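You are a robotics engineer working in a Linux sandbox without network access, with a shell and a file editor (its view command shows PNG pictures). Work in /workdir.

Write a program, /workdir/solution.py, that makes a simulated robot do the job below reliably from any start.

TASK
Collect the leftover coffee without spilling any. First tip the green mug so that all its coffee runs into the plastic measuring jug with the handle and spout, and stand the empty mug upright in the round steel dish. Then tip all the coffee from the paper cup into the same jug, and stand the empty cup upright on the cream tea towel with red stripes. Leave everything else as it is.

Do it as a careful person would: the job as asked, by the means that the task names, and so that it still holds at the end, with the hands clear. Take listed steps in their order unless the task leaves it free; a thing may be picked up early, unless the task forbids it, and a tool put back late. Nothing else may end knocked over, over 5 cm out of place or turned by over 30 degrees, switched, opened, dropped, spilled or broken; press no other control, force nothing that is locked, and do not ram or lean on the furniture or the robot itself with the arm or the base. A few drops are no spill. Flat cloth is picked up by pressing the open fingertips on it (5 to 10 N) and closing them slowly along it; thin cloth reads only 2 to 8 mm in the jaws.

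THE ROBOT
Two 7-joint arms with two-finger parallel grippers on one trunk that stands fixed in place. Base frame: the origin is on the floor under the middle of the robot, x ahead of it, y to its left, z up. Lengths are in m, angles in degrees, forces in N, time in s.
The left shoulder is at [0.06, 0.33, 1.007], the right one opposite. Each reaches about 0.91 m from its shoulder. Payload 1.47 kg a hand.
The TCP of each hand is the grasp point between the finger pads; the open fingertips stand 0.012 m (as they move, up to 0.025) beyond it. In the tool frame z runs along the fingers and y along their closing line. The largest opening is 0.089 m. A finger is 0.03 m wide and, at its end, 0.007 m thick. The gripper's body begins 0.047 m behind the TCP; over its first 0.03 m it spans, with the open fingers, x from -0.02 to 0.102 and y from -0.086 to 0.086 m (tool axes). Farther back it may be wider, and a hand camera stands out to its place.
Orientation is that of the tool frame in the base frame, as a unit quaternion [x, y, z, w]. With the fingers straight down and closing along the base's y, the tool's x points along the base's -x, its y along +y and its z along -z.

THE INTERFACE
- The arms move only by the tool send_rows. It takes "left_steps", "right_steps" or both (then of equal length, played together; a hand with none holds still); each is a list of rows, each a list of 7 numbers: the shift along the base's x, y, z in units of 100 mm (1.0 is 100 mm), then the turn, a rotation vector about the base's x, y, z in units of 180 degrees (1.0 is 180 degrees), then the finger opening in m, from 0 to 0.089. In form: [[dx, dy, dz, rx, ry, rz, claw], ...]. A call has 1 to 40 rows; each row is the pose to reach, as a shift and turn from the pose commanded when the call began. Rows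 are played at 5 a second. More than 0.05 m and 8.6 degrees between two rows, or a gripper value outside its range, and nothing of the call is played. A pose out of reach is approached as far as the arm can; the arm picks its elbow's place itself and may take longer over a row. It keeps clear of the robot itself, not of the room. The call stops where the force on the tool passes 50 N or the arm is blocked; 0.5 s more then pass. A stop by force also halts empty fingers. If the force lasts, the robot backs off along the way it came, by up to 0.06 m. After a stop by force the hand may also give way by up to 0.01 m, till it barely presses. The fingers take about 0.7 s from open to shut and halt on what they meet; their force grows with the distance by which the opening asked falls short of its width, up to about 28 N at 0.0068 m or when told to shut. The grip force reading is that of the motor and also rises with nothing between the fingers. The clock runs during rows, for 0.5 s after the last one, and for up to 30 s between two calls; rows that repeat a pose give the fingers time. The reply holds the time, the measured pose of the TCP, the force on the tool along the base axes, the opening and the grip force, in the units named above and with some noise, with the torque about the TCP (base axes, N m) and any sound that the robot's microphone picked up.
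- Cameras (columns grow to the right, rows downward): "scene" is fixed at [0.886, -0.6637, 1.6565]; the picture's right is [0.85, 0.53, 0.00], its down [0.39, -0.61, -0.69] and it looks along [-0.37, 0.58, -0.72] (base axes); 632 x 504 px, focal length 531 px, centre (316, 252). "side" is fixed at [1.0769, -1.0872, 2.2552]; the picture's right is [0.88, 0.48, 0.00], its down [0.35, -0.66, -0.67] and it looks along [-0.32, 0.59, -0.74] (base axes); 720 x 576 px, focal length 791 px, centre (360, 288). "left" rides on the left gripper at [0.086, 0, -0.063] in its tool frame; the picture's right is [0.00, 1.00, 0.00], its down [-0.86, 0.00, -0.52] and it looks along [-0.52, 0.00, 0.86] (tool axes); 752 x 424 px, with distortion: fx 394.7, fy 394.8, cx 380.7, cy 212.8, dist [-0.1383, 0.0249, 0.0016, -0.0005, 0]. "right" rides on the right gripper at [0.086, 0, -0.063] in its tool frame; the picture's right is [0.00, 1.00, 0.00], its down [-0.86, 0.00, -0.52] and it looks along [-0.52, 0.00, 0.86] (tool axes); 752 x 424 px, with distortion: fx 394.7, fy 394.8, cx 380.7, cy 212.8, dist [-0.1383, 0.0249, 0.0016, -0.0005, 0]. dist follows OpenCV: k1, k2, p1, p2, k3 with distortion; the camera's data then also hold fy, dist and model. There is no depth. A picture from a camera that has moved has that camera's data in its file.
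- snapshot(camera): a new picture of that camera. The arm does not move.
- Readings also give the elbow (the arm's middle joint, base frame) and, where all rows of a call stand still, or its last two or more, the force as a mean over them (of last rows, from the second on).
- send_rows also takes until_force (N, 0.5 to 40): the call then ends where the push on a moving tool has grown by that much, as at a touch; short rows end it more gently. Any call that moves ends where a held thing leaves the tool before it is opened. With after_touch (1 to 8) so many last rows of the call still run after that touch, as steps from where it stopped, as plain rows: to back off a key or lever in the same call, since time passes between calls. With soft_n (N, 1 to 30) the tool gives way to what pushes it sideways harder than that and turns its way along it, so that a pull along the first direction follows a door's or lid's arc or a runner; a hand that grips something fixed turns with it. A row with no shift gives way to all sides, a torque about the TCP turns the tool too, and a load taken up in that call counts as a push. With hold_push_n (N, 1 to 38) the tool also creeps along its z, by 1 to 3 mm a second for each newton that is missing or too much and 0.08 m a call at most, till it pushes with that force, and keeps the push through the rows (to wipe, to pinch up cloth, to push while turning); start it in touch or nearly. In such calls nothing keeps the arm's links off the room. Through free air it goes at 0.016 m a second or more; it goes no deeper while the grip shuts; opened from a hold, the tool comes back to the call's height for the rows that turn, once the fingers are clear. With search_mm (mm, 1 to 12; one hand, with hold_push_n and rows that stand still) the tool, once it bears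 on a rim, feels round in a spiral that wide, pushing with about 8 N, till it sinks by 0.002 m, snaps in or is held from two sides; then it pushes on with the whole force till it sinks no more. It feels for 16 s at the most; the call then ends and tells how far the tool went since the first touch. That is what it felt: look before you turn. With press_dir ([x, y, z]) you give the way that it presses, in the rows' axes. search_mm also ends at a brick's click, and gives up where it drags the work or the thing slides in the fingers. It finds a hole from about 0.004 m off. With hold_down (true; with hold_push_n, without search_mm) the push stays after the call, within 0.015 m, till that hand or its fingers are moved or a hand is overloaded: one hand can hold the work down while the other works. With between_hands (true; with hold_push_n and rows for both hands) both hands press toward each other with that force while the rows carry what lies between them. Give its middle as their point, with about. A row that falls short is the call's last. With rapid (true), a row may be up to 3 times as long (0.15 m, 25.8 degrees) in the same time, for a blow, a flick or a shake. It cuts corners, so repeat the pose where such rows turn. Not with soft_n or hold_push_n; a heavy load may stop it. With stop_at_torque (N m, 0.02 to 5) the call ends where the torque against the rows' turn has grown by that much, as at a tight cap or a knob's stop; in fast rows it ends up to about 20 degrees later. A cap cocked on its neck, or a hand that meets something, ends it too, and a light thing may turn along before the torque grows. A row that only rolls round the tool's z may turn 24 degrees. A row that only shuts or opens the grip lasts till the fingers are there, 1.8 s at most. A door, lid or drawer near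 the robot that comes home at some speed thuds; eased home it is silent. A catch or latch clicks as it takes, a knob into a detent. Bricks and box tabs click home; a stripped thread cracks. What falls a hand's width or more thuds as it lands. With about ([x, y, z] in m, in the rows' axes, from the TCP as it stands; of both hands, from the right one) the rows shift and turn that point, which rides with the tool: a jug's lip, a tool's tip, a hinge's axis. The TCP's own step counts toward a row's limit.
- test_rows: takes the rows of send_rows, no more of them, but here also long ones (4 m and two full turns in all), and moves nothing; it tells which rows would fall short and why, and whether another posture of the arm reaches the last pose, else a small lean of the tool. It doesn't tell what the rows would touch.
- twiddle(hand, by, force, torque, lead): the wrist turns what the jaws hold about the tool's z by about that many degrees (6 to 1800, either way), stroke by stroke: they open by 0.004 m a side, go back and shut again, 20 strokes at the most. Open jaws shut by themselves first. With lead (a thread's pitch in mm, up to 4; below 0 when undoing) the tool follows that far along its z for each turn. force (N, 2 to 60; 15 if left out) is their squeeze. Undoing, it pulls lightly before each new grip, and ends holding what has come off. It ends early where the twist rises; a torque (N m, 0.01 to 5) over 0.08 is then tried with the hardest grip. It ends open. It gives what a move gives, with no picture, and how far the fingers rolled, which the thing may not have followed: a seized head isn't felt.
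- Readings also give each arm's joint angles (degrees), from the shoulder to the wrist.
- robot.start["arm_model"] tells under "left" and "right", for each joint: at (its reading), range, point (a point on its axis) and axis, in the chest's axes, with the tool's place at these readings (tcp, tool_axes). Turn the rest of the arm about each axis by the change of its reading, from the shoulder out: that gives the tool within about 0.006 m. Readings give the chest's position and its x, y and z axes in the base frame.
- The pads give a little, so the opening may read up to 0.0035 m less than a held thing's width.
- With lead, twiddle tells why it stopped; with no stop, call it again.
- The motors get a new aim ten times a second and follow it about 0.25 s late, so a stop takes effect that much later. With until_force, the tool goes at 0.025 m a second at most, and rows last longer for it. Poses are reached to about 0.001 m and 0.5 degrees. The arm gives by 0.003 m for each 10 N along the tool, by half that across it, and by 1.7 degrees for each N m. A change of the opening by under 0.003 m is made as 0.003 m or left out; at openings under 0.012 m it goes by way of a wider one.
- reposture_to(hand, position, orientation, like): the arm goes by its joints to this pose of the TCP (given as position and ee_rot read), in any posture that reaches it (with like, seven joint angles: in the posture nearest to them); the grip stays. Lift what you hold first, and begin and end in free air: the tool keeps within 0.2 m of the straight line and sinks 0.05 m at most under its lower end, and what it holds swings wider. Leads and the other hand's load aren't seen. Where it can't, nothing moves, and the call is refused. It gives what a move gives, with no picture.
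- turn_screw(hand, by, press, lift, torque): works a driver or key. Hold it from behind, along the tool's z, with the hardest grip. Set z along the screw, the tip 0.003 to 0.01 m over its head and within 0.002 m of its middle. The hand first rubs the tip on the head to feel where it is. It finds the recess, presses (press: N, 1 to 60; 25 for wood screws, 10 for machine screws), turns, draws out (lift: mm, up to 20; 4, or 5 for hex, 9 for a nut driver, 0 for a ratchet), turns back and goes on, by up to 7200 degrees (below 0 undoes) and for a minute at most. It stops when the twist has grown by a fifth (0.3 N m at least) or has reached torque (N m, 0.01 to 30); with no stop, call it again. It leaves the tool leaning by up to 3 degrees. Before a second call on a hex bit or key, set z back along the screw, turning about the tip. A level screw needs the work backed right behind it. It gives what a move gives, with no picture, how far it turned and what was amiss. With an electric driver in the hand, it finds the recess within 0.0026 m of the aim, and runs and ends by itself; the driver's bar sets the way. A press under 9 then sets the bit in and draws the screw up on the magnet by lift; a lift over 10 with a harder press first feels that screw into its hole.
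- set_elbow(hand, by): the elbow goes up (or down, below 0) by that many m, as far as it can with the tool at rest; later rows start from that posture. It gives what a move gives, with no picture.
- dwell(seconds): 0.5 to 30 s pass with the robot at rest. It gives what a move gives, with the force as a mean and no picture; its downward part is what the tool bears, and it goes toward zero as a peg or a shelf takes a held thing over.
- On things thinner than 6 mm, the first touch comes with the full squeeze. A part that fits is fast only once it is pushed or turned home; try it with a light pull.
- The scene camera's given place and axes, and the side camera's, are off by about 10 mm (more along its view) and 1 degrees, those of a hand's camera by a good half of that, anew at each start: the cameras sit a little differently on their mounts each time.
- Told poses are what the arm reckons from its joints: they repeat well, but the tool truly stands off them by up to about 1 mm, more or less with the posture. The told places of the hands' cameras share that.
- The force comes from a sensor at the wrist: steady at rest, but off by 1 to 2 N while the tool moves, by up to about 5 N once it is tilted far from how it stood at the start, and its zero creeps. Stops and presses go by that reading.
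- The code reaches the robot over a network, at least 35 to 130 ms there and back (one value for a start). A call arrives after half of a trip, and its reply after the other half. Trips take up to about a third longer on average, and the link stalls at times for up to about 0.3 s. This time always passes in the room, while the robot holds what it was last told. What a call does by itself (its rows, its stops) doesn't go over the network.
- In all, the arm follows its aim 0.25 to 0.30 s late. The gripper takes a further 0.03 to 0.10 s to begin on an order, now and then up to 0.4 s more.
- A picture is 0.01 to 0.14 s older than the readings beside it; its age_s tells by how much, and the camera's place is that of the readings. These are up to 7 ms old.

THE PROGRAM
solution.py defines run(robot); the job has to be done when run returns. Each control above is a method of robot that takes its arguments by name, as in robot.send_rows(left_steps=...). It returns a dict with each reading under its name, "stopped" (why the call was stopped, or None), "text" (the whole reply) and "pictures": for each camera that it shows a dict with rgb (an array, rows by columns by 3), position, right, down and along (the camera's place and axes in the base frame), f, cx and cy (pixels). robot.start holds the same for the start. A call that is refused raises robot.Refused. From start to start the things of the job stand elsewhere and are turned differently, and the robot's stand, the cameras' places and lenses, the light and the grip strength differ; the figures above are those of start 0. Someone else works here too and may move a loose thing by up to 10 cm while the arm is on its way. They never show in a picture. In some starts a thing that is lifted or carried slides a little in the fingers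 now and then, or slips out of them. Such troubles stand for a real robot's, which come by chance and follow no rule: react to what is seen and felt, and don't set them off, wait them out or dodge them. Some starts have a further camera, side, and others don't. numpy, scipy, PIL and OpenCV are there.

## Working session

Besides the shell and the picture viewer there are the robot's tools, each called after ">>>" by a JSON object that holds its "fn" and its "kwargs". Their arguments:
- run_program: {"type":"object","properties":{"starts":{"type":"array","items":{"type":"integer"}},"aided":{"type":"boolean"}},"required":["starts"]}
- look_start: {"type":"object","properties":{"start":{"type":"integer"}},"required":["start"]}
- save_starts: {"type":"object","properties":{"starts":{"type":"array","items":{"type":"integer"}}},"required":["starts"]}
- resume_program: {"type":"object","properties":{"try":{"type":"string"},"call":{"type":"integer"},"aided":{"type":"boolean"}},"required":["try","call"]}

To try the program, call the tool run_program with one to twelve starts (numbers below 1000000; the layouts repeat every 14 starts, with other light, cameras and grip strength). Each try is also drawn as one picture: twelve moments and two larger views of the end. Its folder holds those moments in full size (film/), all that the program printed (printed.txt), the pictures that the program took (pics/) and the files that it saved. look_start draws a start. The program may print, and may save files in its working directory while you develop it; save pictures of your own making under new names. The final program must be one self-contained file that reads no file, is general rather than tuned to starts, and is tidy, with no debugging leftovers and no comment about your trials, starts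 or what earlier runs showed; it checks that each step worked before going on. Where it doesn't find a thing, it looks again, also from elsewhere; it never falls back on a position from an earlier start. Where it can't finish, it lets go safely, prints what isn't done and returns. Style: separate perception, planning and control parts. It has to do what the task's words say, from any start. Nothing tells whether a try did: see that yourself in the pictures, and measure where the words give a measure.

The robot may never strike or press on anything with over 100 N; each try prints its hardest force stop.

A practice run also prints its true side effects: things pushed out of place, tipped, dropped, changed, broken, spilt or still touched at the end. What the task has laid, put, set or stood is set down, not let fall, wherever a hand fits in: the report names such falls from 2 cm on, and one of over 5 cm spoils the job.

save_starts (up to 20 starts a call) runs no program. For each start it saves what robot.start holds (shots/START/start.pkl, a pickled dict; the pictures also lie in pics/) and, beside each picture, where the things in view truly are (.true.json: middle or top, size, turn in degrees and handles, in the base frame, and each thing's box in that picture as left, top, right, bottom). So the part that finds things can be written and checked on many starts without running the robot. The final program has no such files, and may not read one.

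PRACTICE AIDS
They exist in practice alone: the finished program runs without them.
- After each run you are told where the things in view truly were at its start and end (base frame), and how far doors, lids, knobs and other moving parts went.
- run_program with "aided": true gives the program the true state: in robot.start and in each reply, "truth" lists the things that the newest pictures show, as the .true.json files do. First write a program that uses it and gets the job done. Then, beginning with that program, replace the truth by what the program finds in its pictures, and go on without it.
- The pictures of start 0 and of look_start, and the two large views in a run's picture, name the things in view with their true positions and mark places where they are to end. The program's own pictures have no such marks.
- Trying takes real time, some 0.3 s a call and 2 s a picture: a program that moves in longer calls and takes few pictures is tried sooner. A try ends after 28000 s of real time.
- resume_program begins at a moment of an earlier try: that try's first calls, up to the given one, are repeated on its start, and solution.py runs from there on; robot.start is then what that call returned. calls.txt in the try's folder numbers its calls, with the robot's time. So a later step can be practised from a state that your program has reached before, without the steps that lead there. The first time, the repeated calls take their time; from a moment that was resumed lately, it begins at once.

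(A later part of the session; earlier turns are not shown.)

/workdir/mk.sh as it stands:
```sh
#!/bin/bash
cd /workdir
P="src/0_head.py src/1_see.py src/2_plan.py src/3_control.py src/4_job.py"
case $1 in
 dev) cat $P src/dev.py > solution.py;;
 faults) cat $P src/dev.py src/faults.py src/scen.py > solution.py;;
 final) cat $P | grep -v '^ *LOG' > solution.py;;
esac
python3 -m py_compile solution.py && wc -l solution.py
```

```bash
cd /workdir && for d in runs/009_start101 runs/009_start102 runs/009_start105 runs/010_start150; do echo == $d; grep -E "right \[|HELD" $d/trace.txt | sed -E 's/\[[-0-9. e]+\] \[[-0-9, ]+\]//' | cut -c1-230 | tail -42; done; cat runs/010_start150/printed.txt
```

```text
== runs/009_start101
2 t 8.8 aim_camera/swing right [0.3334, -0.5046, 1.1484] [-61, -22, -7, 122, 48, 106, -114] F [-0.1, 0.1, 0.0] w 0.0889 0.1  
8 t 13.6 aim_camera/swing right [0.4796, -0.4268, 1.0602] [-46, 22, 4, 99, 56, 119, -133] F [-0.1, 0.5, 0.2] w 0.0889 0.1  
17 t 47.5 choose_arm/aim_camera/swing right [0.4929, -0.3743, 1.0734] [-40, 19, 3, 104, 63, 117, -132] F [-0.2, 0.3, -0.1] w 0.0889 0.0  
      fits 77 73 73 56 | jug e0 y0 f73 | cup e2 f73 | ish e2 f65 | HELD slip(-1,-1,-0|0) | err(-1,-1,1|0)
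      fits 76 73 73 60 | jug e1 y0 f73 | cup e2 f73 | ish e2 f65 | HELD slip(-1,-1,-0|0) | err(-2,-0,1|0)
      fits 83 69 73 63 | jug e0 y0 f69 | cup e2 f73 | ish e2 f63 | HELD slip(-1,-1,-0|-2) | err(-3,-1,1|2)
      fits 79 74 73 56 | jug e0 y0 f74 | cup e2 f73 | ish e2 f63 | HELD slip(-1,-1,-1|-1) | err(-2,-1,1|0)
      fits 76 74 73 49 | jug e0 y0 f74 | cup e2 f73 | ish e2 f63 | HELD slip(-1,-0,-2|0) | err(-2,-0,-0|-1)
      fits 74 75 73 60 0 | jug e1 y0 f75 | cup e2 f73 | ish e2 f63 | HELD slip(-0,0,-1|1) | err(-1,-1,0|-1)
      fits 81 70 73 62 | jug e0 y0 f70 | cup e2 f73 | ish e3 f62 | HELD slip(-1,-1,-2|-1) | err(-3,-1,1|1)
      fits 76 71 73 63 | jug e1 y0 f71 | cup e2 f73 | ish e3 f63 | HELD slip(0,0,-1|1) | err(-1,0,0|0)
      fits 75 72 73 61 | jug e1 y0 f72 | cup e2 f73 | ish e3 f63 | HELD slip(-1,-1,-1|2) | err(-1,-0,1|1)
98 t 157.1 pick_up/swing right [0.4947, -0.5261, 1.0211] [-46, 2, -7, 129, 77, 82, -130] F [0.0, 0.3, 0.1] w 0.0889 0.0  
103 t 166.2 pick_up/feel right [0.4947, -0.5268, 0.8425] [-51, 26, -1, 128, 82, 78, -153] F [0.2, 0.6, 0.0] w 0.0889 0.1  
108 t 171.9 pick_up/feel right [0.5532, -0.4783, 0.8225] [-45, 30, 4, 126, 90, 71, -155] F [0.0, 0.4, 0.0] w 0.0889 0.2  
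113 t 175.3 pick_up/close_on/set_fingers right [0.553, -0.4791, 0.8227] [-45, 30, 4, 126, 91, 71, -155] F [0.1, 0.1, 2.5] w 0.0692 4.6  
114 t 177.1 pick_up/close_on/move right [0.5531, -0.4784, 0.8345] [-45, 28, 4, 126, 90, 71, -154] F [0.0, 0.5, -1.0] w 0.0692 5.3  
      fits 64 74 55 72 | jug e1 y0 f74 | ish e1 f65 | mug e6 y0 f72 | HELD slip(3,-0,-1|1) | err(-1,0,0|1)
119 t 182.5 pick_up/close_on/raise_load/move right [0.5525, -0.4785, 0.9981] [-44, 5, 3, 129, 84, 73, -132] F [-0.2, 0.4, -1.0] w 0.0692 5.5  
      fits 64 74 55 71 | jug e1 y0 f74 | ish e1 f65 | mug e6 y0 f71 | HELD slip(3,-0,-0|-0) | err(-1,-0,-0|0)
124 t 192.7 pour/carry right [0.4469, -0.0976, 0.9972] [-21, 5, 22, 130, 72, 85, -134] F [-0.1, 0.5, -0.8] w 0.0692 5.5  
      fits 65 73 55 72 | jug e1 y0 f73 | ish e1 f65 | mug e5 y0 f72 | HELD slip(3,0,0|-0) | err(1,1,1|0)
129 t 195.6 pour/tip_out/move right [0.4491, -0.1004, 0.9972] [-21, 5, 22, 130, 71, 86, -134] F [0.0, 0.6, -0.6] w 0.0692 5.6  
130 t 199.4 pour/tip_out right [0.4334, -0.1094, 0.9911] [-20, 5, 21, 125, 60, 87, -102] F [-0.1, 0.6, -0.6] w 0.0692 5.3  
      fits 67 75 47 72 | jug e0 y0 f75 | ish e1 f65 | mug e6 y0 f72 | HELD slip(4,-1,-0|-0) | err(1,-0,1|-0)
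135 t 204.1 pour/tip_out right [0.4309, -0.1105, 0.9838] [-21, 13, 26, 116, 50, 92, -75] F [0.0, 0.4, -0.8] w 0.0697 6.0  
      fits 62 72 40 58 | jug e1 y0 f72 | ish e1 f65 | mug e6 y0 f72 | HELD slip(3,0,-1|-0) | err(0,0,-0|0)
140 t 212.2 pour/tip_out right [0.4656, -0.0902, 0.9843] [-10, 40, 23, 85, 42, 111, -16] F [-0.3, 0.7, 0.0] w 0.0697 5.4  
141 t 215.2 pour/tip_out/has_run_dry/rest right [0.4656, -0.0902, 0.9848] [-10, 40, 23, 85, 42, 111, -16] F [-0.1, 0.3, -0.1] w 0.0697 5.6  
      fits 67 71 45 61 23 | jug e1 y0 f71 | ish e1 f65 | mug e6 y0 f72 | HELD slip(4,-1,-1|-0) | err(1,-1,-0|0)
146 t 223.5 pour/tip_out right [0.449, -0.1008, 0.9988] [-25, 5, 25, 130, 71, 85, -134] F [-0.4, 0.4, -0.6] w 0.0697 4.8  
      fits 85 | jug e1 y0 f71 | ish e1 f65 | mug e6 y0 f72 | HELD slip(4,-1,-1|-0) | err(1,-1,-0|0)
      fits 65 73 55 72 | jug e1 y0 f73 | ish e1 f65 | mug e5 y0 f72 | HELD slip(3,0,-0|-1) | err(0,1,1|1)
151 t 232.2 put_down/carry right [0.7714, 0.0426, 0.9974] [4, 53, 24, 64, 71, 47, -108] F [-0.1, 0.5, 0.1] w 0.0697 5.1  
      fits 60 75 54 68 | jug e0 y0 f75 | ish e1 f65 | mug e4 y-3 f68 | HELD slip(2,0,-0|-0) | err(-1,1,0|-0)
156 t 236.8 put_down/move right [0.771, 0.0418, 0.8696] [3, 65, 26, 62, 74, 45, -120] F [-0.2, 0.5, -0.1] w 0.0697 5.7  
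      fits 58 67 57 65 | jug e1 y0 f67 | ish e1 f65 | mug e2 y-3 f65 | HELD slip(3,0,0|-0) | err(-1,1,1|0)
161 t 239.7 put_down/touch_down/move right [0.7713, 0.0429, 0.8532] [3, 67, 25, 60, 73, 45, -120] F [-0.1, 0.3, 0.0] w 0.0697 5.2  
162 t 244.2 put_down/touch_down/feel right [0.7718, 0.0425, 0.8227] [4, 72, 26, 57, 73, 45, -122] F [0.0, 0.4, 1.0] w 0.0692 5.7 stopped in row 18 (right hand): the force on the tool changed by as mu 
167 t 247.5 put_down/stand_clear/release/set_fingers right [0.7711, 0.0419, 0.8233] [4, 71, 26, 58, 73, 45, -122] F [0.2, 0.4, 0.0] w 0.0889 0.0  
168 t 250.3 put_down/stand_clear/withdraw/move right [0.7525, -0.0332, 0.8433] [-7, 61, 27, 74, 75, 49, -128] F [-0.1, 0.9, 0.0] w 0.0889 0.0  
169 t 253.6 put_down/stand_clear/withdraw/move right [0.7523, -0.0328, 1.0209] [-8, 44, 27, 76, 70, 51, -110] F [0.0, 0.7, -0.1] w 0.0889 0.0  
== runs/009_start102
2 t 9.1 aim_camera/swing right [0.3331, -0.504, 1.1523] [-61, -22, -7, 122, 48, 106, -114] F [0.1, -0.3, -0.7] w 0.0888 0.1  
8 t 13.2 aim_camera/swing right [0.4799, -0.4254, 1.0639] [-45, 22, 4, 99, 56, 119, -132] F [0.1, -0.1, -0.6] w 0.0888 0.2  
17 t 47.2 choose_arm/aim_camera/swing right [0.4731, -0.3616, 1.0739] [-40, 15, 2, 110, 63, 117, -133] F [0.4, -0.2, -0.8] w 0.0888 0.1  
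      fits 66 71 78 68 | jug e2 y0 f71 | cup e1 f78 | ish e1 f68 | HELD slip(-0,0,1|2) | err(1,-0,2|2)
      fits 67 70 78 60 | jug e1 y0 f70 | cup e1 f78 | ish e1 f68 | HELD slip(-1,-0,-4|4) | err(0,-0,0|2)
      fits 77 68 78 65 | jug e1 y0 f68 | cup e1 f78 | ish e1 f65 | HELD slip(-0,0,-4|2) | err(0,-0,1|1)
      fits 75 70 78 65 | jug e0 y0 f70 | cup e1 f78 | ish e1 f65 | HELD slip(-2,0,-4|3) | err(-1,1,1|-1)
      fits 76 68 78 64 | jug e0 y0 f68 | cup e1 f78 | ish e1 f64 | HELD slip(-1,-0,-3|2) | err(-1,0,1|1)
      fits 66 69 78 66 -5 | jug e1 y0 f69 | cup e1 f78 | ish e1 f66 | HELD slip(0,0,-4|5) | err(-0,1,1|-0)
      fits 77 69 78 65 | jug e1 y0 f69 | cup e1 f78 | ish e1 f65 | HELD slip(2,-0,-4|8) | err(0,0,1|-1)
      fits 76 71 78 67 | jug e2 y0 f71 | cup e1 f78 | ish e2 f67 | HELD slip(3,0,-5|8) | err(0,2,-0|-0)
      fits 76 71 78 69 | jug e2 y0 f71 | cup e1 f78 | ish e2 f69 | HELD slip(3,-0,-5|8) | err(-0,2,-0|0)
99 t 152.8 pick_up/swing right [0.5205, -0.4826, 1.0214] [-47, 35, 5, 81, 52, 117, -131] F [0.2, 0.0, 0.1] w 0.0888 0.1  
104 t 161.7 pick_up/feel right [0.5201, -0.4825, 0.8436] [-45, 51, 5, 83, 46, 105, -144] F [0.2, -0.6, -0.1] w 0.0888 0.0  
109 t 166.6 pick_up/feel right [0.5203, -0.4062, 0.8227] [-41, 46, 7, 97, 49, 95, -148] F [0.6, -0.5, -0.1] w 0.0888 0.1  
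114 t 169.5 pick_up/close_on/set_fingers right [0.5204, -0.4065, 0.8235] [-41, 46, 7, 97, 49, 95, -148] F [0.9, -2.2, 2.7] w 0.0704 6.2  
115 t 171.3 pick_up/close_on/move right [0.5198, -0.4056, 0.8348] [-41, 44, 7, 98, 49, 95, -147] F [-0.1, -0.8, -1.1] w 0.0704 5.3  
      fits 67 70 66 77 | jug e1 y0 f70 | ish e1 f66 | mug e0 y0 f77 | HELD slip(2,1,-2|-0) | err(0,1,-1|1)
120 t 176.2 pick_up/close_on/raise_load/move right [0.5197, -0.4052, 1.0] [-44, 27, 9, 98, 53, 107, -134] F [0.3, -0.1, -1.2] w 0.0704 5.5  
      fits 67 69 68 69 | jug e1 y0 f69 | ish e2 f68 | mug e1 y2 f69 | HELD slip(2,1,-2|-0) | err(-0,1,-1|-0)
125 t 185.2 pour/carry right [0.44, -0.0967, 0.9994] [-23, 14, 26, 118, 59, 93, -134] F [-0.1, -0.5, -0.6] w 0.0704 5.1  
      fits 60 70 66 81 | jug e2 y0 f70 | ish e1 f66 | mug e1 y2 f81 | HELD slip(3,0,-2|0) | err(1,1,-1|1)
130 t 190.6 pour/tip_out right [0.4267, -0.1099, 0.9931] [-19, 15, 24, 113, 48, 96, -103] F [0.4, -0.1, -0.4] w 0.0704 5.6  
      fits 64 68 66 77 | jug e1 y0 f68 | ish e1 f66 | mug e0 y2 f77 | HELD slip(3,0,-2|1) | err(1,0,-0|-1)
135 t 195.2 pour/tip_out right [0.4256, -0.1111, 0.9856] [-14, 22, 23, 103, 40, 102, -76] F [0.2, 0.3, -0.3] w 0.0704 5.6  
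      fits 67 65 66 77 | jug e2 y0 f65 | ish e1 f66 | mug e0 y2 f77 | HELD slip(2,0,-2|0) | err(-1,1,-2|2)
140 t 202.7 pour/tip_out right [0.4527, -0.0836, 0.9849] [-1, 48, 19, 70, 37, 124, -17] F [-0.5, 0.2, 0.2] w 0.0704 5.0  
141 t 205.8 pour/tip_out/has_run_dry/rest right [0.4532, -0.0838, 0.9848] [-1, 48, 19, 70, 37, 124, -17] F [-0.4, 0.0, 0.0] w 0.0704 5.3  
      fits 63 65 66 77 6 | jug e2 y0 f65 | ish e1 f66 | mug e0 y2 f77 | HELD slip(3,0,-2|1) | err(-0,0,-2|1)
146 t 214.0 pour/tip_out right [0.4391, -0.0977, 1.0004] [-23, 14, 26, 118, 59, 93, -133] F [0.1, -0.2, 0.1] w 0.0696 4.5  
      fits 95 | jug e2 y0 f65 | ish e1 f66 | mug e0 y2 f77 | HELD slip(3,0,-2|1) | err(-3,1,-6|-1)
      fits 59 67 58 76 | jug e2 y0 f67 | ish e1 f66 | mug e0 y2 f76 | HELD slip(5,0,4|-0) | err(-1,1,1|0)
151 t 218.2 put_down/carry/raise_load/move right [0.4385, -0.0967, 0.9946] [-23, 15, 26, 118, 59, 93, -134] F [0.1, -0.4, -0.2] w 0.0696 4.0  
152 t 224.7 put_down/carry right [0.7714, 0.0902, 0.9942] [9, 57, 24, 56, 69, 43, -104] F [0.4, -0.7, -0.8] w 0.07 3.9  
      fits 55 72 65 77 | jug e1 y0 f72 | ish e1 f65 | mug e1 y2 f77 | HELD slip(5,-0,4|-0) | err(-1,0,0|-2)
157 t 229.3 put_down/move right [0.7708, 0.0912, 0.8654] [9, 70, 27, 53, 71, 41, -116] F [0.0, -0.9, -0.5] w 0.0696 4.2  
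      fits 57 69 68 75 | jug e2 y0 f69 | ish e2 f68 | mug e0 y2 f75 | HELD slip(5,-0,5|-0) | err(-1,1,-0|-1)
162 t 231.9 put_down/touch_down/move right [0.7707, 0.0922, 0.8505] [9, 72, 27, 52, 71, 41, -117] F [0.3, -0.9, -0.9] w 0.0696 4.6  
163 t 236.1 put_down/touch_down/feel right [0.7715, 0.091, 0.8187] [10, 77, 27, 48, 71, 42, -118] F [0.4, -1.0, 0.9] w 0.07 4.1  
168 t 239.2 put_down/stand_clear/release/set_fingers right [0.771, 0.0905, 0.8179] [9, 77, 27, 49, 71, 42, -118] F [0.3, -1.0, -0.4] w 0.0884 0.0  
169 t 242.2 put_down/stand_clear/withdraw/move right [0.7514, 0.0156, 0.8385] [-1, 63, 26, 70, 77, 46, -127] F [0.2, -1.0, -0.9] w 0.0884 0.1  
170 t 245.4 put_down/stand_clear/withdraw/move right [0.7512, 0.0155, 1.0212] [-2, 45, 26, 73, 71, 47, -108] F [0.0, -0.7, -0.8] w 0.0884 0.0  
== runs/009_start105
2 t 8.9 aim_camera/swing right [0.3334, -0.5048, 1.1566] [-62, -22, -6, 121, 48, 106, -114] F [0.6, 0.3, -0.1] w 0.0888 0.1  
8 t 13.8 aim_camera/swing right [0.4801, -0.4259, 1.0684] [-46, 22, 4, 98, 57, 119, -132] F [0.1, -0.3, -0.1] w 0.0888 0.0  
17 t 48.0 choose_arm/aim_camera/swing right [0.4266, -0.4547, 1.0734] [-51, 21, 2, 102, 54, 127, -136] F [0.0, -0.4, 0.4] w 0.0888 0.0  
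      fits 77 69 77 61 | jug e1 y0 f69 | cup e3 f77 | ish e2 f64 | HELD slip(1,-1,0|-1) | err(-2,-2,1|1)
      fits 75 68 77 61 | jug e2 y0 f68 | cup e3 f77 | ish e2 f64 | HELD slip(1,-1,0|-1) | err(-3,-1,1|-1)
      fits 81 63 78 59 | jug e1 y0 f63 | cup e2 f78 | ish e2 f64 | HELD slip(0,-1,0|-1) | err(-3,-2,1|-1)
      fits 79 68 77 57 | jug e2 y0 f68 | cup e3 f77 | ish e2 f64 | HELD slip(1,-1,1|-2) | err(-2,-2,2|2)
      fits 76 67 77 58 | jug e2 y0 f67 | cup e3 f77 | ish e2 f64 | HELD slip(1,-0,-1|-1) | err(-2,-2,0|1)
      fits 77 67 77 65 0 | jug e1 y0 f67 | cup e3 f77 | ish e2 f65 | HELD slip(1,0,-1|-0) | err(-1,-1,1|1)
      fits 79 61 79 56 | jug e1 y0 f67 | cup e3 f79 | ish e2 f65 | HELD slip(1,-1,-0|-2) | err(-2,-1,0|1)
      fits 76 66 77 66 | jug e1 y0 f66 | cup e3 f77 | ish e3 f66 | HELD slip(1,-1,-0|-2) | err(-3,-1,1|-2)
      fits 76 66 77 62 | jug e1 y0 f66 | cup e3 f77 | ish e3 f62 | HELD slip(1,-1,0|-2) | err(-3,-2,1|-2)
96 t 157.7 pick_up/swing right [0.4232, -0.4929, 1.021] [-54, -18, -4, 150, 79, 78, -130] F [0.3, -0.4, 0.5] w 0.0888 0.0  
101 t 167.6 pick_up/feel right [0.423, -0.4957, 0.8432] [-52, 14, -5, 148, 88, 76, -161] F [0.4, 0.2, 0.3] w 0.0888 0.0  
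106 t 172.9 pick_up/feel right [0.4896, -0.4562, 0.8222] [-45, 20, 2, 144, 102, 71, -164] F [0.3, -0.3, 0.0] w 0.0888 0.1  
111 t 175.8 pick_up/close_on/set_fingers right [0.4894, -0.4566, 0.8227] [-45, 20, 2, 144, 102, 71, -164] F [-0.1, -1.4, 2.6] w 0.0704 5.6  
112 t 177.7 pick_up/close_on/move right [0.4891, -0.4561, 0.834] [-45, 17, 2, 145, 101, 70, -163] F [0.1, -0.4, -0.9] w 0.0704 5.6  
      fits 66 67 58 69 | jug e1 y0 f67 | ish e0 f67 | mug e3 y0 f69 | HELD slip(3,1,-2|0) | err(1,1,-1|0)
117 t 183.3 pick_up/close_on/raise_load/move right [0.489, -0.4561, 0.9995] [-48, -13, 5, 148, 92, 68, -134] F [0.2, 0.4, -0.6] w 0.0704 5.2  
      fits 63 68 58 69 | jug e1 y0 f68 | ish e0 f67 | mug e3 y0 f69 | HELD slip(3,1,-1|0) | err(1,0,-1|0)
122 t 192.8 pour/carry right [0.3826, -0.1816, 0.9985] [-29, -6, 15, 140, 62, 97, -140] F [0.1, -0.5, -0.4] w 0.0704 5.4  
      fits 61 64 59 64 | jug e1 y0 f64 | ish e0 f67 | mug e3 y0 f64 | HELD slip(3,0,-2|0) | err(1,-1,-1|-0)
127 t 198.4 pour/tip_out right [0.3658, -0.1899, 0.9922] [-29, -6, 16, 136, 53, 98, -110] F [0.1, -0.2, -0.4] w 0.0704 5.9  
      fits 61 65 59 69 | jug e1 y0 f65 | ish e0 f67 | mug e3 y0 f69 | HELD slip(3,0,-2|-1) | err(1,0,-1|-0)
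132 t 203.4 pour/tip_out right [0.3639, -0.1911, 0.9848] [-27, 1, 18, 128, 45, 100, -85] F [-0.1, -0.3, -0.5] w 0.0704 5.5  
      fits 58 62 59 69 | jug e1 y0 f62 | ish e0 f67 | mug e3 y0 f69 | HELD slip(3,-0,-2|-1) | err(2,-1,-1|-0)
137 t 211.6 pour/tip_out right [0.3989, -0.171, 0.9847] [-20, 26, 22, 104, 38, 114, -27] F [0.2, -0.4, 0.1] w 0.0704 5.1  
138 t 214.8 pour/tip_out/has_run_dry/rest right [0.3987, -0.1713, 0.9844] [-20, 26, 22, 104, 38, 114, -27] F [0.1, -0.4, 0.0] w 0.0704 5.3  
      fits 65 61 58 69 30 | jug e1 y0 f62 | ish e0 f67 | mug e3 y0 f69 | HELD slip(3,-0,-2|-1) | err(2,-0,-1|1)
143 t 223.3 pour/tip_out right [0.3818, -0.1817, 0.9991] [-30, -6, 15, 140, 63, 97, -141] F [0.3, -0.1, 0.2] w 0.0704 5.2  
      fits 88 | jug e1 y0 f62 | ish e0 f67 | mug e3 y0 f69 | HELD slip(3,-0,-2|-1) | err(2,-1,-2|0)
      fits 61 65 60 69 | jug e1 y0 f65 | ish e0 f67 | mug e3 y0 f69 | HELD slip(4,0,-1|0) | err(1,0,-1|1)
148 t 232.7 put_down/carry right [0.7144, 0.0455, 0.9986] [0, 52, 26, 66, 63, 62, -108] F [-0.4, 0.0, 0.0] w 0.07 4.9  
      fits 53 63 61 72 | jug e2 y0 f63 | ish e0 f67 | mug e3 y0 f72 | HELD slip(5,1,1|1) | err(1,0,-2|1)
153 t 237.2 put_down/move right [0.7145, 0.0439, 0.8688] [0, 63, 26, 65, 63, 58, -119] F [0.2, 0.2, 0.4] w 0.07 4.9  
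      fits 50 60 65 64 | jug e2 y0 f63 | ish e2 f65 | mug e2 y0 f64 | HELD slip(6,1,1|2) | err(3,0,-2|-2)
158 t 240.0 put_down/touch_down/move right [0.7148, 0.0429, 0.8539] [1, 65, 25, 64, 63, 58, -119] F [0.2, -0.2, 0.4] w 0.07 5.0  
159 t 244.2 put_down/touch_down/feel right [0.7149, 0.0431, 0.8215] [1, 69, 25, 62, 62, 57, -121] F [0.5, -0.1, 0.9] w 0.07 4.7  
164 t 247.7 put_down/stand_clear/release/set_fingers right [0.7145, 0.0434, 0.8207] [1, 69, 25, 62, 62, 57, -121] F [0.1, 0.0, 0.4] w 0.0884 0.0  
165 t 250.8 put_down/stand_clear/withdraw/move right [0.7147, -0.0335, 0.844] [-6, 62, 23, 69, 63, 64, -123] F [0.3, -0.1, 0.4] w 0.0888 0.1  
166 t 254.1 put_down/stand_clear/withdraw/move right [0.7146, -0.0332, 1.0208] [-8, 46, 25, 70, 61, 68, -108] F [0.2, -0.2, 0.4] w 0.0888 0.1  
== runs/010_start150
111 t 198.6 pick_up/swing right [0.435, -0.4436, 1.0195] [-46, 24, 4, 97, 43, 120, -142] F [0.9, -0.5, -0.4] w 0.0888 0.1  
115 t 207.8 pick_up/feel right [0.4366, -0.4437, 0.8425] [-45, 42, 4, 99, 37, 105, -154] F [0.7, -0.2, -0.6] w 0.0888 0.1  
119 t 213.0 pick_up/feel right [0.4227, -0.3661, 0.8219] [-41, 37, 7, 114, 41, 94, -157] F [0.5, -0.4, -0.4] w 0.0888 0.0  
123 t 216.9 pick_up/close_on/set_fingers right [0.4229, -0.3668, 0.8217] [-41, 37, 7, 114, 41, 94, -157] F [0.5, -0.5, 0.0] w 0.0689 10.1  
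124 t 217.7 pick_up/close_on/move right [0.4227, -0.3669, 0.8248] [-41, 36, 7, 114, 41, 95, -156] F [0.6, -0.3, -1.5] w 0.0707 9.2 stopped in row 3 (right hand): the held thing left the tool; the comma 
125 t 219.3 recover/rest right [0.4226, -0.3668, 0.8247] [-41, 36, 7, 114, 41, 95, -156] F [0.7, -0.3, -1.6] w 0.0689 4.0  
      fits 53 | jug e1 y72 f69 | ish e3 f63 | mug e3 y-3 f68 | HELD slip(2,-1,-1|0) | err(-1,-2,0|0)
129 t 222.0 recover/move right [0.4234, -0.3667, 0.8544] [-41, 32, 7, 115, 42, 97, -154] F [0.5, 0.0, -1.6] w 0.0689 5.4  
130 t 225.3 recover/raise_load/move right [0.4229, -0.367, 0.9981] [-44, 16, 8, 113, 45, 111, -143] F [0.7, -0.2, -1.5] w 0.0689 4.5  
      fits 58 67 63 64 | jug e2 y72 f67 | ish e4 f63 | mug e8 y-3 f64 | HELD slip(0,-0,-1|-2) | err(-3,-0,0|2)
134 t 230.0 pour/carry/raise_load/move right [0.4231, -0.3657, 0.998] [-44, 17, 8, 113, 46, 112, -144] F [0.4, -0.4, -1.6] w 0.0689 4.7  
135 t 234.3 pour/carry right [0.4861, -0.1446, 0.998] [-24, 24, 22, 107, 55, 98, -132] F [0.3, -0.2, -1.3] w 0.0689 4.5  
      fits 56 63 36 59 | jug e3 y72 f63 | ish e4 f63 | mug e8 y-3 f64 | HELD slip(1,0,-2|-0) | err(-2,-0,0|0)
139 t 236.6 pour/tip_out/move right [0.4881, -0.1472, 0.9977] [-24, 23, 22, 106, 54, 98, -132] F [0.2, -0.2, -1.5] w 0.0689 4.8  
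140 t 240.5 pour/tip_out right [0.476, -0.1591, 0.9919] [-19, 24, 19, 100, 44, 102, -103] F [0.1, 0.2, -1.2] w 0.0689 5.0  
      fits 65 64 11 18 | jug e2 y72 f64 | ish e4 f63 | mug e8 y-3 f64 | HELD slip(2,-0,-1|0) | err(-2,-1,1|-0)
144 t 245.1 pour/tip_out right [0.4731, -0.1599, 0.9831] [-14, 30, 17, 91, 37, 108, -78] F [0.0, 0.0, -1.0] w 0.0691 5.1  
      fits 68 63 13 7 | jug e2 y72 f63 | ish e4 f63 | mug e8 y-3 f64 | HELD slip(2,-0,-3|0) | err(-2,-1,-1|-0)
148 t 252.7 pour/tip_out right [0.501, -0.1328, 0.9834] [-1, 61, 14, 46, 38, 136, -15] F [-0.6, -0.1, -0.2] w 0.0691 3.9  
149 t 255.8 pour/tip_out/has_run_dry/rest right [0.501, -0.133, 0.9839] [-1, 61, 14, 46, 38, 136, -15] F [-0.2, 0.0, 0.0] w 0.0691 4.5  
      fits 56 62 53 68 9 | jug e2 y72 f62 | ish e4 f63 | mug e4 y-3 f68 | HELD slip(4,1,-2|3) | err(-1,3,-2|2)
153 t 258.1 pour/tip_out/move right [0.5025, -0.1353, 0.987] [0, 66, 16, 38, 39, 141, -12] F [-0.1, 0.0, 0.4] w 0.0691 5.0  
154 t 265.0 pour/tip_out right [0.4891, -0.149, 0.9976] [-25, 22, 24, 106, 52, 96, -131] F [0.2, -0.1, -0.4] w 0.0691 4.5  
      fits 20 | jug e2 y72 f62 | ish e4 f63 | mug e4 y-3 f68 | HELD slip(4,1,-2|3) | err(-1,2,-2|-4)
      fits 85 | jug e2 y72 f62 | ish e4 f63 | mug e4 y-3 f68 | HELD slip(4,1,-2|3) | err(-1,2,-1|-4)
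      fits 52 65 35 55 | jug e2 y-62 f65 | ish e4 f63 | mug e4 y-3 f68 | HELD slip(3,2,-1|2) | err(-2,3,-0|-3)
162 t 274.4 put_down/carry right [0.7035, -0.0554, 0.9978] [-11, 41, 24, 81, 66, 64, -114] F [0.6, -0.2, -0.3] w 0.0689 3.9 a held thing left the tool 
163 t 276.0 recover/rest right [0.7034, -0.0551, 0.9977] [-11, 41, 24, 82, 66, 64, -114] F [0.7, -0.1, -0.5] w 0.0691 4.2  
      fits 52 | jug e2 y-62 f65 | ish e4 f63 | mug e4 y-3 f68 | HELD slip(3,2,-1|2) | err(-2,2,-1|-4)
167 t 278.6 recover/move right [0.7033, -0.0548, 1.0278] [-11, 39, 25, 80, 66, 64, -111] F [0.5, 0.0, -0.7] w 0.0691 4.2  
168 t 280.1 recover/raise_load/move right [0.7038, -0.0554, 0.9975] [-9, 40, 22, 81, 68, 64, -114] F [0.7, 0.1, -0.5] w 0.0689 4.1  
      fits 68 | jug e2 y-62 f65 | ish e4 f63 | mug e4 y-3 f68 | HELD slip(3,2,-1|2) | err(-2,2,-1|-4)
      fits 53 64 43 55 | jug e3 y-2 f64 | ish e4 f63 | mug e4 y-3 f68 | HELD slip(4,2,-1|3) | err(-2,2,-2|-3)
172 t 284.4 put_down/carry right [0.7161, -0.025, 0.9987] [-5, 48, 22, 69, 62, 68, -109] F [0.5, 0.0, -0.8] w 0.0691 3.9  
      fits 53 67 50 64 | jug e3 y-2 f67 | ish e4 f63 | mug e1 y-3 f64 | HELD slip(4,1,-1|2) | err(-2,2,-0|-3)
176 t 288.9 put_down/move right [0.7164, -0.0252, 0.8697] [-5, 60, 22, 68, 63, 64, -120] F [0.7, -0.2, -0.6] w 0.0691 4.3  
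      fits 56 61 57 60 | jug e3 y-2 f67 | ish e4 f63 | mug e1 y-3 f64 | HELD slip(3,1,-1|1) | err(-2,2,-0|-3)
180 t 291.4 put_down/touch_down/move right [0.717, -0.0246, 0.8546] [-5, 62, 23, 68, 63, 64, -122] F [0.7, 0.1, -0.4] w 0.0691 4.0  
181 t 295.9 put_down/touch_down/feel right [0.7159, -0.0245, 0.8214] [-5, 66, 23, 65, 63, 64, -124] F [0.7, -0.2, -0.3] w 0.0689 3.7  
185 t 299.1 put_down/stand_clear/release/set_fingers right [0.7161, -0.0246, 0.8218] [-5, 66, 23, 65, 63, 64, -124] F [0.6, -0.2, -0.2] w 0.0888 0.1  
186 t 302.1 put_down/stand_clear/withdraw/move right [0.7168, -0.1015, 0.8442] [-12, 62, 21, 69, 60, 70, -124] F [0.8, 0.1, -0.7] w 0.0888 0.1  
187 t 305.2 put_down/stand_clear/withdraw/move right [0.7171, -0.1018, 1.0195] [-13, 46, 22, 69, 61, 76, -110] F [0.6, -0.4, -0.6] w 0.0888 0.1  
CFG {'noside': 1, 'events': {'drop': (['close_on', 'raise_load'], 1, 'drop'), 'alarm': (['put_down', 'carry', 'follow'], 2, 'alarm')}}
FAULT drop
Trying again: the green mug is not seen in the fingers.
Trying again: the paper cup slipped in the fingers.
FAULT alarm
Trying again: the paper cup slipped in the fingers.
Done.
cpu 86 s, calls 193, clock 305
```

```bash
cd /workdir && cat t_floor3.py; echo -----; cat t_hand.py; echo ----; cat lib.py | head -60; echo; cat off.py | head -60; ls runs/*/log.pkl | wc -l
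```

```text
from t_sc import *
F={False:[],True:[]}
for d in sorted(glob.glob('runs/009*')):
    r=Run(d); r.calibrate(); ks=[k for k in range(1,len(r.looks)) if not r.arms(k)[0].load and 'mug' in r.looks[k]['truth']]
    for k in ks[:4]+ks[5:8]:
        a=r.arms(k)[0]; w=world_at(r,k)
        if length(w.things[MUG].rim-place_of(a.tool))<0.1: continue
        a.load=L=Load(MUG,GRIPS[MUG].hold(),0.); A=[a,r.arms(k)[1]]
        V=[View(r.cams[n],dict(p,rgb=cv2.imread(f)[...,::-1]),A) for n,p,f in r.looks[k]['pics']]; own=[v for v in V if v.camera.name=='left'][0]
        for fl in (None,own):
            LOG.clear(); locate_in_hand(L,a.tool,0.061,V,w,fl); F[bool(fl)].append(max(LOG))
for k in F: print(k,len(F[k]),np.sort(F[k])[[0,len(F[k])//2,-5,-4,-3,-2,-1]])
-----
from t_sc import *
import dataclasses
import off; off.PADTOP=float(os.environ.get('BUL',0))
for d in sys.argv[1:]:
    r=Run(d); r.calibrate(); print(d); t0=time.time(); cur={}; rows={MUG:[],CUP:[]}
    for k in range(3,len(r.looks)):
        for a in r.arms(k):
            if not a.load: continue
            sh=a.load.shape; V=r.views(k,('side',)); w=world_at(r,k)
            L=cur.setdefault(sh,a.load); L2=locate_in_hand(L,a.tool,a.width,V,w); L=cur[sh]=L2 or L
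            n,of=NAMES[sh]; t=r.looks[k]['truth'][n]; P=L.pose(a.tool)
            c=apply(P,(of*heading(L.handle)-sh.height/2*UP)[None])[0]; e=(c-np.array(t['centre']))@P[:3,:3]*1000
            rows[sh].append('%d(%.0f,%.0f,%.0f|%.0f)'%(LOG[-1]*100,*e,np.degrees(np.arccos(min(1,P[2,2])))-t['tilt']))
    for sh in rows: print('  ',sh.name[-3:],' '.join(rows[sh]))
    print('   %.0f s'%(time.time()-t0))
----
import numpy as np, pickle, cv2
from scipy.spatial.transform import Rotation as Rot
np.set_printoptions(precision=4,suppress=True,linewidth=160)
def tool(yaw,pitch,camtop):
    y,p=np.radians([yaw,pitch]); f=np.array([np.cos(y),np.sin(y),0]); u=np.array([0,0,1.])
    z=f*np.cos(p)-u*np.sin(p); x=(f*np.sin(p)+u*np.cos(p))*(1 if camtop else -1)
    return np.c_[x,np.cross(z,x),z]
class H:
    def __init__(s,robot,side):
        s.r=robot; s.side=side; s.last=robot.start
        s.p=np.array(robot.start[side+'_position']); s.R=Rot.from_quat(robot.start[side+'_ee_rot']).as_matrix(); s.w=min(0.089,robot.start[side+'_width']+0.0003)
    def path(s,poses,w=None,**kw):
        if w is not None: s.w=w
        for i in range(0,len(poses),40):
            ch=poses[i:i+40]
            rows=[[*map(float,(p-s.p)*10),*map(float,Rot.from_matrix(R@s.R.T).as_rotvec()/np.pi),s.w] for p,R in ch]
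            r=s.r.send_rows(**{s.side+'_steps':rows},**kw); s.last=r
            s.p,s.R=ch[-1]
            p=np.array(r[s.side+'_position']); R=Rot.from_quat(r[s.side+'_ee_rot']).as_matrix()
            print(s.side,'t',r['clock'],'p',p,'err',round(np.linalg.norm(p-s.p)*1000,1),round(np.degrees(Rot.from_matrix(R@s.R.T).magnitude()),2),'q',r[s.side+'_joint angles'],'F',r[s.side+'_force'],'T',r[s.side+'_wrist_torque'],'w',r[s.side+'_width'],r[s.side+'_gripper_force'],r['stopped'],list(r.get('pictures',{})))
            if r['stopped']:
                s.p,s.R=p,R; break
        return r
    def line(s,p,R,v=0.035,a=7,p0=None,R0=None):
        p0=s.p if p0 is None else p0; R0=s.R if R0 is None else R0
        rv=Rot.from_matrix(R@R0.T).as_rotvec(); p=np.array(p)
        n=max(1,int(np.ceil(max(np.linalg.norm(p-p0)/v,np.degrees(np.linalg.norm(rv))/a))))
        return [(p0+(p-p0)*k/n,Rot.from_rotvec(rv*k/n).as_matrix()@R0) for k in range(1,n+1)]
    def go(s,p,R=None,v=0.035,a=7,w=None,**kw):
        return s.path(s.line(p,s.R if R is None else R,v,a),w,**kw)
    def grip(s,w,n=4): return s.path([(s.p,s.R)]*n,w)
SH=[]
def snap(robot,cam):
    r=robot.snapshot(camera=cam); SH.append((cam,r)); return r
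def save(name='shots.pkl'): pickle.dump(SH,open(name,'wb'))
def rv2m(v): 
    v=np.asarray(v,float); return Rot.from_rotvec(v.reshape(-1,3)).as_matrix().reshape(v.shape[:-1]+(3,3))
def m2rv(m): return Rot.from_matrix(m.reshape(-1,3,3)).as_rotvec().reshape(m.shape[:-2]+(3,))
class Kin:
    def __init__(s,start,side):
        m=start['arm_model'][side]; c=np.array(start['chest position']); A=np.array(start['chest axes']).T
        s.q0=np.radians(m['at']); s.lim=np.radians(m['range'])
        s.pt=np.array(m['point'])@A.T+c; s.ax=np.array(m['axis'])@A.T; s.ax/=np.linalg.norm(s.ax,axis=1)[:,None]
        s.tcp=A@np.array(m['tcp'])+c; s.R=Rot.from_matrix(A@np.array(m['tool_axes']).T).as_matrix()
        s.K=np.array([np.cross(np.eye(3),a) for a in s.ax]); s.K2=s.K@s.K
    def fk(s,q):
        n=len(q); d=q-s.q0
        r=np.eye(3)+np.sin(d)[...,None,None]*s.K+(1-np.cos(d))[...,None,None]*s.K2
        R=np.tile(np.eye(3),(n,1,1)); t=np.zeros((n,3)); P=np.zeros((n,7,3)); X=np.zeros((n,7,3))
        for i in range(7):
            P[:,i]=R@s.pt[i]+t; X[:,i]=R@s.ax[i]
            R=R@r[:,i]; t=P[:,i]-R@s.pt[i]
        return R@s.tcp+t, R@s.R, P, X
    def ik(s,p,R,q,it=3,pref=None):
        for k in range(it):
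            pp,RR,P,X=s.fk(q)
            E=R@RR.transpose(0,2,1)
            e=np.c_[p-pp,0.3*m2rv(E)]
            J=np.concatenate([np.cross(X,pp[:,None]-P),0.3*X],2)
            Ji=J@np.linalg.inv(J.transpose(0,2,1)@J+1e-5*np.eye(6))

import sys,time,pickle,glob,os,json
exec(compile(open('/workdir/src/0_head.py').read(),'head','exec')); exec(compile(open('/workdir/src/1_see.py').read(),'/workdir/src/1_see.py','exec')); exec(compile(open('/workdir/src/2_plan.py').read(),'plan','exec'))
from mont import mont
np.set_printoptions(precision=2,suppress=True,linewidth=190)
SH={s.name:s for s in (MUG,CUP,JUG,DISH)}
NAMES={MUG:('mug',0.019),JUG:('measuring jug',0.015),CUP:('paper cup',0),DISH:('parts dish',0)}
class FArm:
    def __init__(s,K,d):
        s.K=K; s.side=d['side']; s.tool=d['tool']; s.joints=d['joints']; s.width=d.get('width',.089); s.load=d['load'] and Load(SH[d['load'][0]],d['load'][1],d['load'][2])
    def spheres(s): return s.K.spheres(s.joints[None])[0]
class Run:
    def __init__(s,d):
        s.d=d; s.log=L=pickle.load(open(d+'/log.pkl','rb')); st=L[0]; s.K={k:Kinematics(st,k) for k in SIDES}
        s.cams={n:Camera(n) for n in st['pictures']}
        files=sorted(f for f in glob.glob(d+'/pics/*.png') if not os.path.basename(f).startswith('000'))
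        arms=[dict(side=k,tool=frame(st[k+'_position'],Rotation.from_quat(st[k+'_ee_rot']).as_matrix()),joints=np.radians(st[k+'_joint angles']),load=None) for k in SIDES]
        s.looks=[dict(stack=['start'],arms=arms,truth=dict(st['truth']),n=0,pics=[(n,p,f'{d}/pics/000_{n}.png') for n,p in st['pictures'].items()])]
        k=0; prev=None
        for e in L[1:]:
            if e['call']=='snapshot':
                n,p=list(e['pictures'].items())[0]
                if prev!='snapshot' or n in [x[0] for x in s.looks[-1]['pics']]: s.looks.append(dict(stack=e['stack'],arms=e['arms'],truth=dict(s.looks[-1]['truth']),pics=[],n=e['n'],world=e.get('world')))
                assert files[k].endswith(n+'.png'); s.looks[-1]['pics'].append((n,p,files[k])); s.looks[-1]['truth'].update(e['truth']); k+=1
            prev=e['call']
    def arms(s,k): return [FArm(s.K[a['side']],a) for a in s.looks[k]['arms']]
    def views(s,k,skip=()):
        A=s.arms(k); return [View(s.cams[n],dict(p,rgb=cv2.imread(f)[...,::-1]),A) for n,p,f in s.looks[k]['pics'] if n not in skip]
    def true(s,k,shape):
        n,off=NAMES[shape]; t=s.looks[k]['truth'].get(n)
        if t is None: return None
        if shape is DISH: return Thing(DISH,at_height(t['top'],0.76+DISH.height))
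        y=t['yaw']*DEG if off else 0.
        return Thing(shape,at_height(np.array(t['centre'])-off*heading(y),t['foot_top_z'][1]),y)
    def calibrate(s,skip=(),cache=True):
        f=s.d+'/calib.pkl'
        if cache and os.path.exists(f):
            s.table,c=pickle.load(open(f,'rb'))
            for n in c: s.cams[n].correction=c[n]
            learn_wood(s.views(0),s.table); return
        V=s.views(0,skip); z0=min(v.told[2,3] for v in V)-0.45; t=time.time()
        z1=calibrate(V,z0,0.25); t1=time.time()-t
        V=s.views(0,skip)+s.views(1,skip)+s.views(2,skip)
        s.table=calibrate(V,z1,0.06); s.V=V; learn_wood(s.views(0),s.table)
        print(s.d,'z %.3f %.4f %.4f'%(z0,z1,s.table),'t %.1f %.1f'%(t1,time.time()-t),' '.join('%s %s'%(n,np.r_[c.correction[:3]*1000,c.correction[3:]/DEG].round(1)) for n,c in s.cams.items()))
        print('    pairs',' '.join('%d-%d:%d'%(i,j,len(V[i].matches[V[j]][0])) for i in range(len(V)) for j in range(i) if V[i].matches.get(V[j])))
        if not skip: pickle.dump((s.table,{n:c.correction for n,c in s.cams.items()}),open(f,'wb'))
25
```

```bash
cd /workdir && grep -E "close_on|recover|fits" runs/010_start150/trace.txt | sed -E 's/\[[-0-9. e]+\] \[[-0-9, ]+\]//' | cut -c1-200 | head -30; cat t_sc.py | head -30; python3 - <<'E'
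import pickle,glob,numpy as np
for d in sorted(glob.glob('runs/*/log.pkl')):
    try: L=pickle.load(open(d,'rb'))
    except Exception as e: print(d,e); continue
    F={}
    for e in L:
        if e.get('call')=='snapshot' and 'arms' in e:
            for a in e['arms']:
                k=a['side']+'_gripper_force'
                if k in e: F.setdefault(a['load'][0] if a['load'] else 'none',[]).append(e[k])
    print(d,{k:(round(min(v),1),round(max(v),1)) for k,v in F.items()})
E
```

```text
      fits 76 68 79 65 | mug e1 y0 f76 | jug e1 y70 f68 | cup e1 f79 | ish e1 f65
      fits 79 73 74 63 93 | mug e3 y0 f79 | jug e1 y70 f73 | cup e2 f74 | ish e2 f63
      fits 79 66 52 64 | mug e1 y0 f79 | jug e2 y70 f66 | cup e2 f74 | ish e2 f64
      fits 76 66 53 46 | mug e1 y0 f76 | jug e2 y70 f66 | cup e2 f74 | ish e2 f64
      fits 66 67 53 34 | mug e1 y0 f66 | jug e2 y70 f67 | cup e2 f74 | ish e2 f64
27 t 72.5 pick_up/close_on/set_fingers left [0.5201, 0.1813, 0.8336] [30, 19, 6, 122, -57, 60, 135] F [0.6, -3.6, 1.5] w 0.0791 28.4  
28 t 74.3 pick_up/close_on/move left [0.5201, 0.1813, 0.8452] [30, 18, 6, 122, -56, 61, 133] F [-0.9, -2.0, -3.8] w 0.0791 28.1  
      fits 64 67 54 39 | jug e1 y70 f67 | cup e2 f74 | ish e2 f64 | HELD slip(0,1,1|-4) | err(-3,1,2|4)
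32 t 81.0 pick_up/close_on/raise_load/move left [0.5206, 0.1825, 1.007] [31, 4, 8, 115, -50, 77, 118] F [-1.3, -1.9, 0.3] w 0.0597 0.1  
      fits 12 11 | jug e1 y70 f67 | cup e2 f74 | ish e2 f64 | HELD slip(0,1,1|-4) | err(-3,1,175|0)
36 t 83.9 recover/rest left [0.5206, 0.1826, 1.0067] [31, 4, 8, 115, -50, 77, 118] F [-1.2, -1.9, 0.3] w 0.0597 0.0  
      fits 11 11 | jug e1 y70 f67 | cup e2 f74 | ish e2 f64 | mug e3 y0 f42
40 t 87.2 recover/stand_clear/release/set_fingers left [0.5206, 0.1826, 1.0067] [31, 4, 8, 115, -50, 77, 118] F [-1.2, -1.9, 0.2] w 0.0888 0.0  
41 t 89.9 recover/stand_clear/withdraw/move left [0.4941, 0.137, 1.0538] [35, 4, 11, 108, -47, 87, 117] F [-1.1, -2.1, 0.2] w 0.0888 0.2  
      fits 66 54 65 80 | jug e2 y70 f66 | cup e2 f74 | ish e2 f65 | mug e2 y0 f80
      fits 67 53 64 80 | jug e1 y70 f67 | cup e2 f74 | ish e2 f64 | mug e2 y0 f80
      fits 67 53 46 78 | jug e2 y70 f67 | cup e2 f74 | ish e2 f64 | mug e1 y0 f78
      fits 67 53 34 67 | jug e2 y70 f67 | cup e2 f74 | ish e2 f64 | mug e1 y0 f67
58 t 110.0 pick_up/close_on/set_fingers left [0.5207, 0.1835, 0.8331] [30, 19, 6, 123, -58, 60, 135] F [0.2, -3.3, 1.4] w 0.0791 28.2  
59 t 111.9 pick_up/close_on/move left [0.5206, 0.1843, 0.8446] [29, 18, 6, 123, -57, 61, 134] F [-1.1, -1.8, -3.5] w 0.0791 28.2  
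      fits 62 67 54 37 | jug e1 y70 f67 | cup e2 f74 | ish e2 f64 | HELD slip(0,1,-0|-0) | err(-1,1,-0|0)
63 t 116.9 pick_up/close_on/raise_load/move left [0.5205, 0.1838, 1.009] [30, 3, 8, 115, -47, 75, 115] F [-1.3, -1.8, -3.8] w 0.0791 27.7  
      fits 64 66 53 62 | jug e1 y72 f66 | cup e2 f74 | ish e2 f62 | HELD slip(1,1,0|-3) | err(-1,1,2|3)
      fits 71 66 70 53 | jug e2 y72 f66 | cup e2 f70 | ish e2 f62 | HELD slip(0,1,-3|-1) | err(-1,2,1|-1)
      fits 78 65 72 55 | jug e1 y72 f65 | cup e2 f72 | ish e2 f62 | HELD slip(-1,1,-3|-0) | err(-1,2,1|0)
      fits 72 61 70 54 | jug e1 y72 f65 | cup e1 f70 | ish e2 f62 | HELD slip(2,1,-2|0) | err(-1,3,2|1)
      fits 67 66 56 54 14 | jug e2 y72 f66 | cup e1 f70 | ish e2 f62 | HELD slip(3,0,-3|0) | err(1,2,0|-0)
      fits 72 64 70 45 | jug e1 y72 f64 | cup e2 f70 | ish e2 f62 | HELD slip(5,0,-3|2) | err(-0,4,1|0)
      fits 65 66 53 63 | jug e1 y72 f66 | cup e2 f70 | ish e5 f63 | HELD slip(6,1,-9|2) | err(-0,4,1|-1)
      fits 66 66 53 63 | jug e1 y72 f66 | cup e2 f70 | ish e1 f63 | HELD slip(4,1,-13|7) | err(-0,5,2|0)
from off import *
def world_at(r,k):
    w=World(r.table); held=[a['load'][0] for a in r.looks[k]['arms'] if a['load']]
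    for sh in (MUG,CUP,JUG,DISH):
        t=r.true(k,sh)
        if t and sh.name not in held: w.things[sh]=replace(t,fit=0.7)
    return w
if __name__=='__main__':
  for d in sys.argv[1:]:
    r=Run(d); r.calibrate(); print(d)
    for k in range(1,len(r.looks)):
        V=r.views(k,('side',)); w=world_at(r,k); out=[]; t0=time.time()
        for sh,t in w.things.items():
            sights=[(v,v.blockers(v.loads+[(s,frame(o.rim)) for s,o in w.things.items() if s is not sh])) for v in V]
            score=lambda xy,step: outline_score(sh,frame(w.stand(sh,xy)),sights,step)
            P=t.rim[:2]+0.0023+0.005*lattice(26,26); S=score(P,0.005)
            C=[climb(score,p,(0.002,0.0007)) for p in peaks(P,S,4,0.02)]
            good=[c for c in C if length(c[0]-t.rim[:2])<0.012]; bad=[c[1] for c in C if length(c[0]-t.rim[:2])>=0.012]
            out.append('%s %.2f/%.2f e%4.1f'%(sh.name[-3:],good[0][1] if good else 0,max(bad),length(good[0][0]-t.rim[:2])*1000 if good else 99))
        print('  %2d %-10s'%(k,r.looks[k]['stack'][1] if len(r.looks[k]['stack'])>1 else ''),' | '.join(out),'%.1fs'%(time.time()-t0))
runs/005_start0/log.pkl {}
runs/006_start1/log.pkl {}
runs/006_start2/log.pkl {}
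runs/006_start4/log.pkl {}
runs/006_start5/log.pkl {}
runs/006_start6/log.pkl {}
runs/006_start7/log.pkl {}
runs/008_start10/log.pkl {}
runs/008_start12/log.pkl {}
runs/008_start13/log.pkl {}
runs/008_start18/log.pkl {}
runs/008_start3/log.pkl {}
runs/008_start9/log.pkl {}
runs/009_start101/log.pkl {}
runs/009_start102/log.pkl {}
runs/009_start103/log.pkl {}
runs/009_start104/log.pkl {}
runs/009_start105/log.pkl {}
runs/009_start106/log.pkl {}
runs/009_start107/log.pkl {}
runs/009_start108/log.pkl {}
runs/010_start143/log.pkl {}
runs/010_start149/log.pkl {}
runs/010_start150/log.pkl {}
runs/010_start152/log.pkl {}
```

```bash
cd /workdir && ./mk.sh dev
```

```text
1567 solution.py
```

>>> {"fn": "run_program", "kwargs": {"starts": [81234], "aided": true}}

```text
start 81234: the program ran to its end; ended at 244 s after 178 calls; force stops 0; side effects: none; picture: runs/021_start81234/film.png
truly, at the start (base frame, m): mug middle [0.537, 0.269, 0.807], turned 121.0 degrees; measuring jug middle [0.511, -0.112, 0.832], turned 130.0 degrees; parts dish top [0.527, 0.542, 0.774], turned 1.0 degrees; paper cup middle [0.497, -0.428, 0.816], turned -92.0 degrees; striped linen tea towel middle [0.841, 0.05, 0.761], its own corners [[0.631, 0.355, 0.761], [0.634, -0.245, 0.761], [1.056, -0.249, 0.761], [1.054, 0.351, 0.762]], 100% lying open
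truly, at the end (base frame, m): mug middle [0.519, 0.547, 0.821], turned 161.0 degrees; measuring jug middle [0.511, -0.112, 0.832], turned 130.0 degrees; parts dish top [0.527, 0.542, 0.774], turned 1.0 degrees; paper cup middle [0.708, -0.01, 0.817], turned -67.0 degrees; striped linen tea towel middle [0.841, 0.05, 0.761], its own corners [[0.631, 0.355, 0.761], [0.634, -0.245, 0.761], [1.056, -0.249, 0.761], [1.054, 0.351, 0.762]], 100% lying open; steel carabiner middle [0.669, -0.329, 0.767], turned -82.0 degrees; carabiner gate middle [0.656, -0.33, 0.767], turned to -0.0 degrees (shut 0.0, open 32.0); white slider pen middle [0.74, -0.346, 0.769], turned -92.0 degrees; orange slider pen middle [0.713, -0.352, 0.769], turned -86.0 degrees; blue slider pen middle [0.766, -0.35, 0.769], turned -87.0 degrees; capsule cap middle [0.67, -0.397, 0.802], turned -90.0 degrees; turntable key middle [0.816, -0.368, 0.777], slid to -0.0 (shut 0.0, open 0.002); felt tray middle [0.715, -0.382, 0.768], turned -90.0 degrees; pill capsule middle [0.67, -0.397, 0.782], turned -90.0 degrees; turntable platter middle [0.898, -0.368, 0.792], turned to -0.0 degrees (shut 0.0, open 360.0); tare key middle [0.676, 0.416, 0.777], slid to -0.0 (shut 0.0, open 0.002)
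truly, parts that move: tare key slides from 0 (shut) to 2 (open) mm: -0 at the start, -0 to -0 on the way, -0 at the end; scale power key slides from 0 (shut) to 2 (open) mm: -0 at the start, -0 to -0 on the way, -0 at the end; gauge zero key slides from 0 (shut) to 2 (open) mm: -0 at the start, -0 to -0 on the way, -0 at the end; gauge power key slides from 0 (shut) to 2 (open) mm: -0 at the start, -0 to -0 on the way, -0 at the end; fob light button slides from 0 (shut) to 2 (open) mm: -0 at the start, -0 to -0 on the way, -0 at the end; carabiner gate turns from 0 (shut) to 32 (open) degrees: -0 at the start, -0 to -0 on the way, -0 at the end; orange pen thumb slider slides from 0 (shut) to 8 (open) mm: 0 at the start, 0 to 0 on the way, 0 at the end; lifting lever turns from 0 (shut) to 38 (open) degrees: -0 at the start, -0 to -0 on the way, -0 at the end
Done.
cpu 82 s, calls 178, clock 242
```

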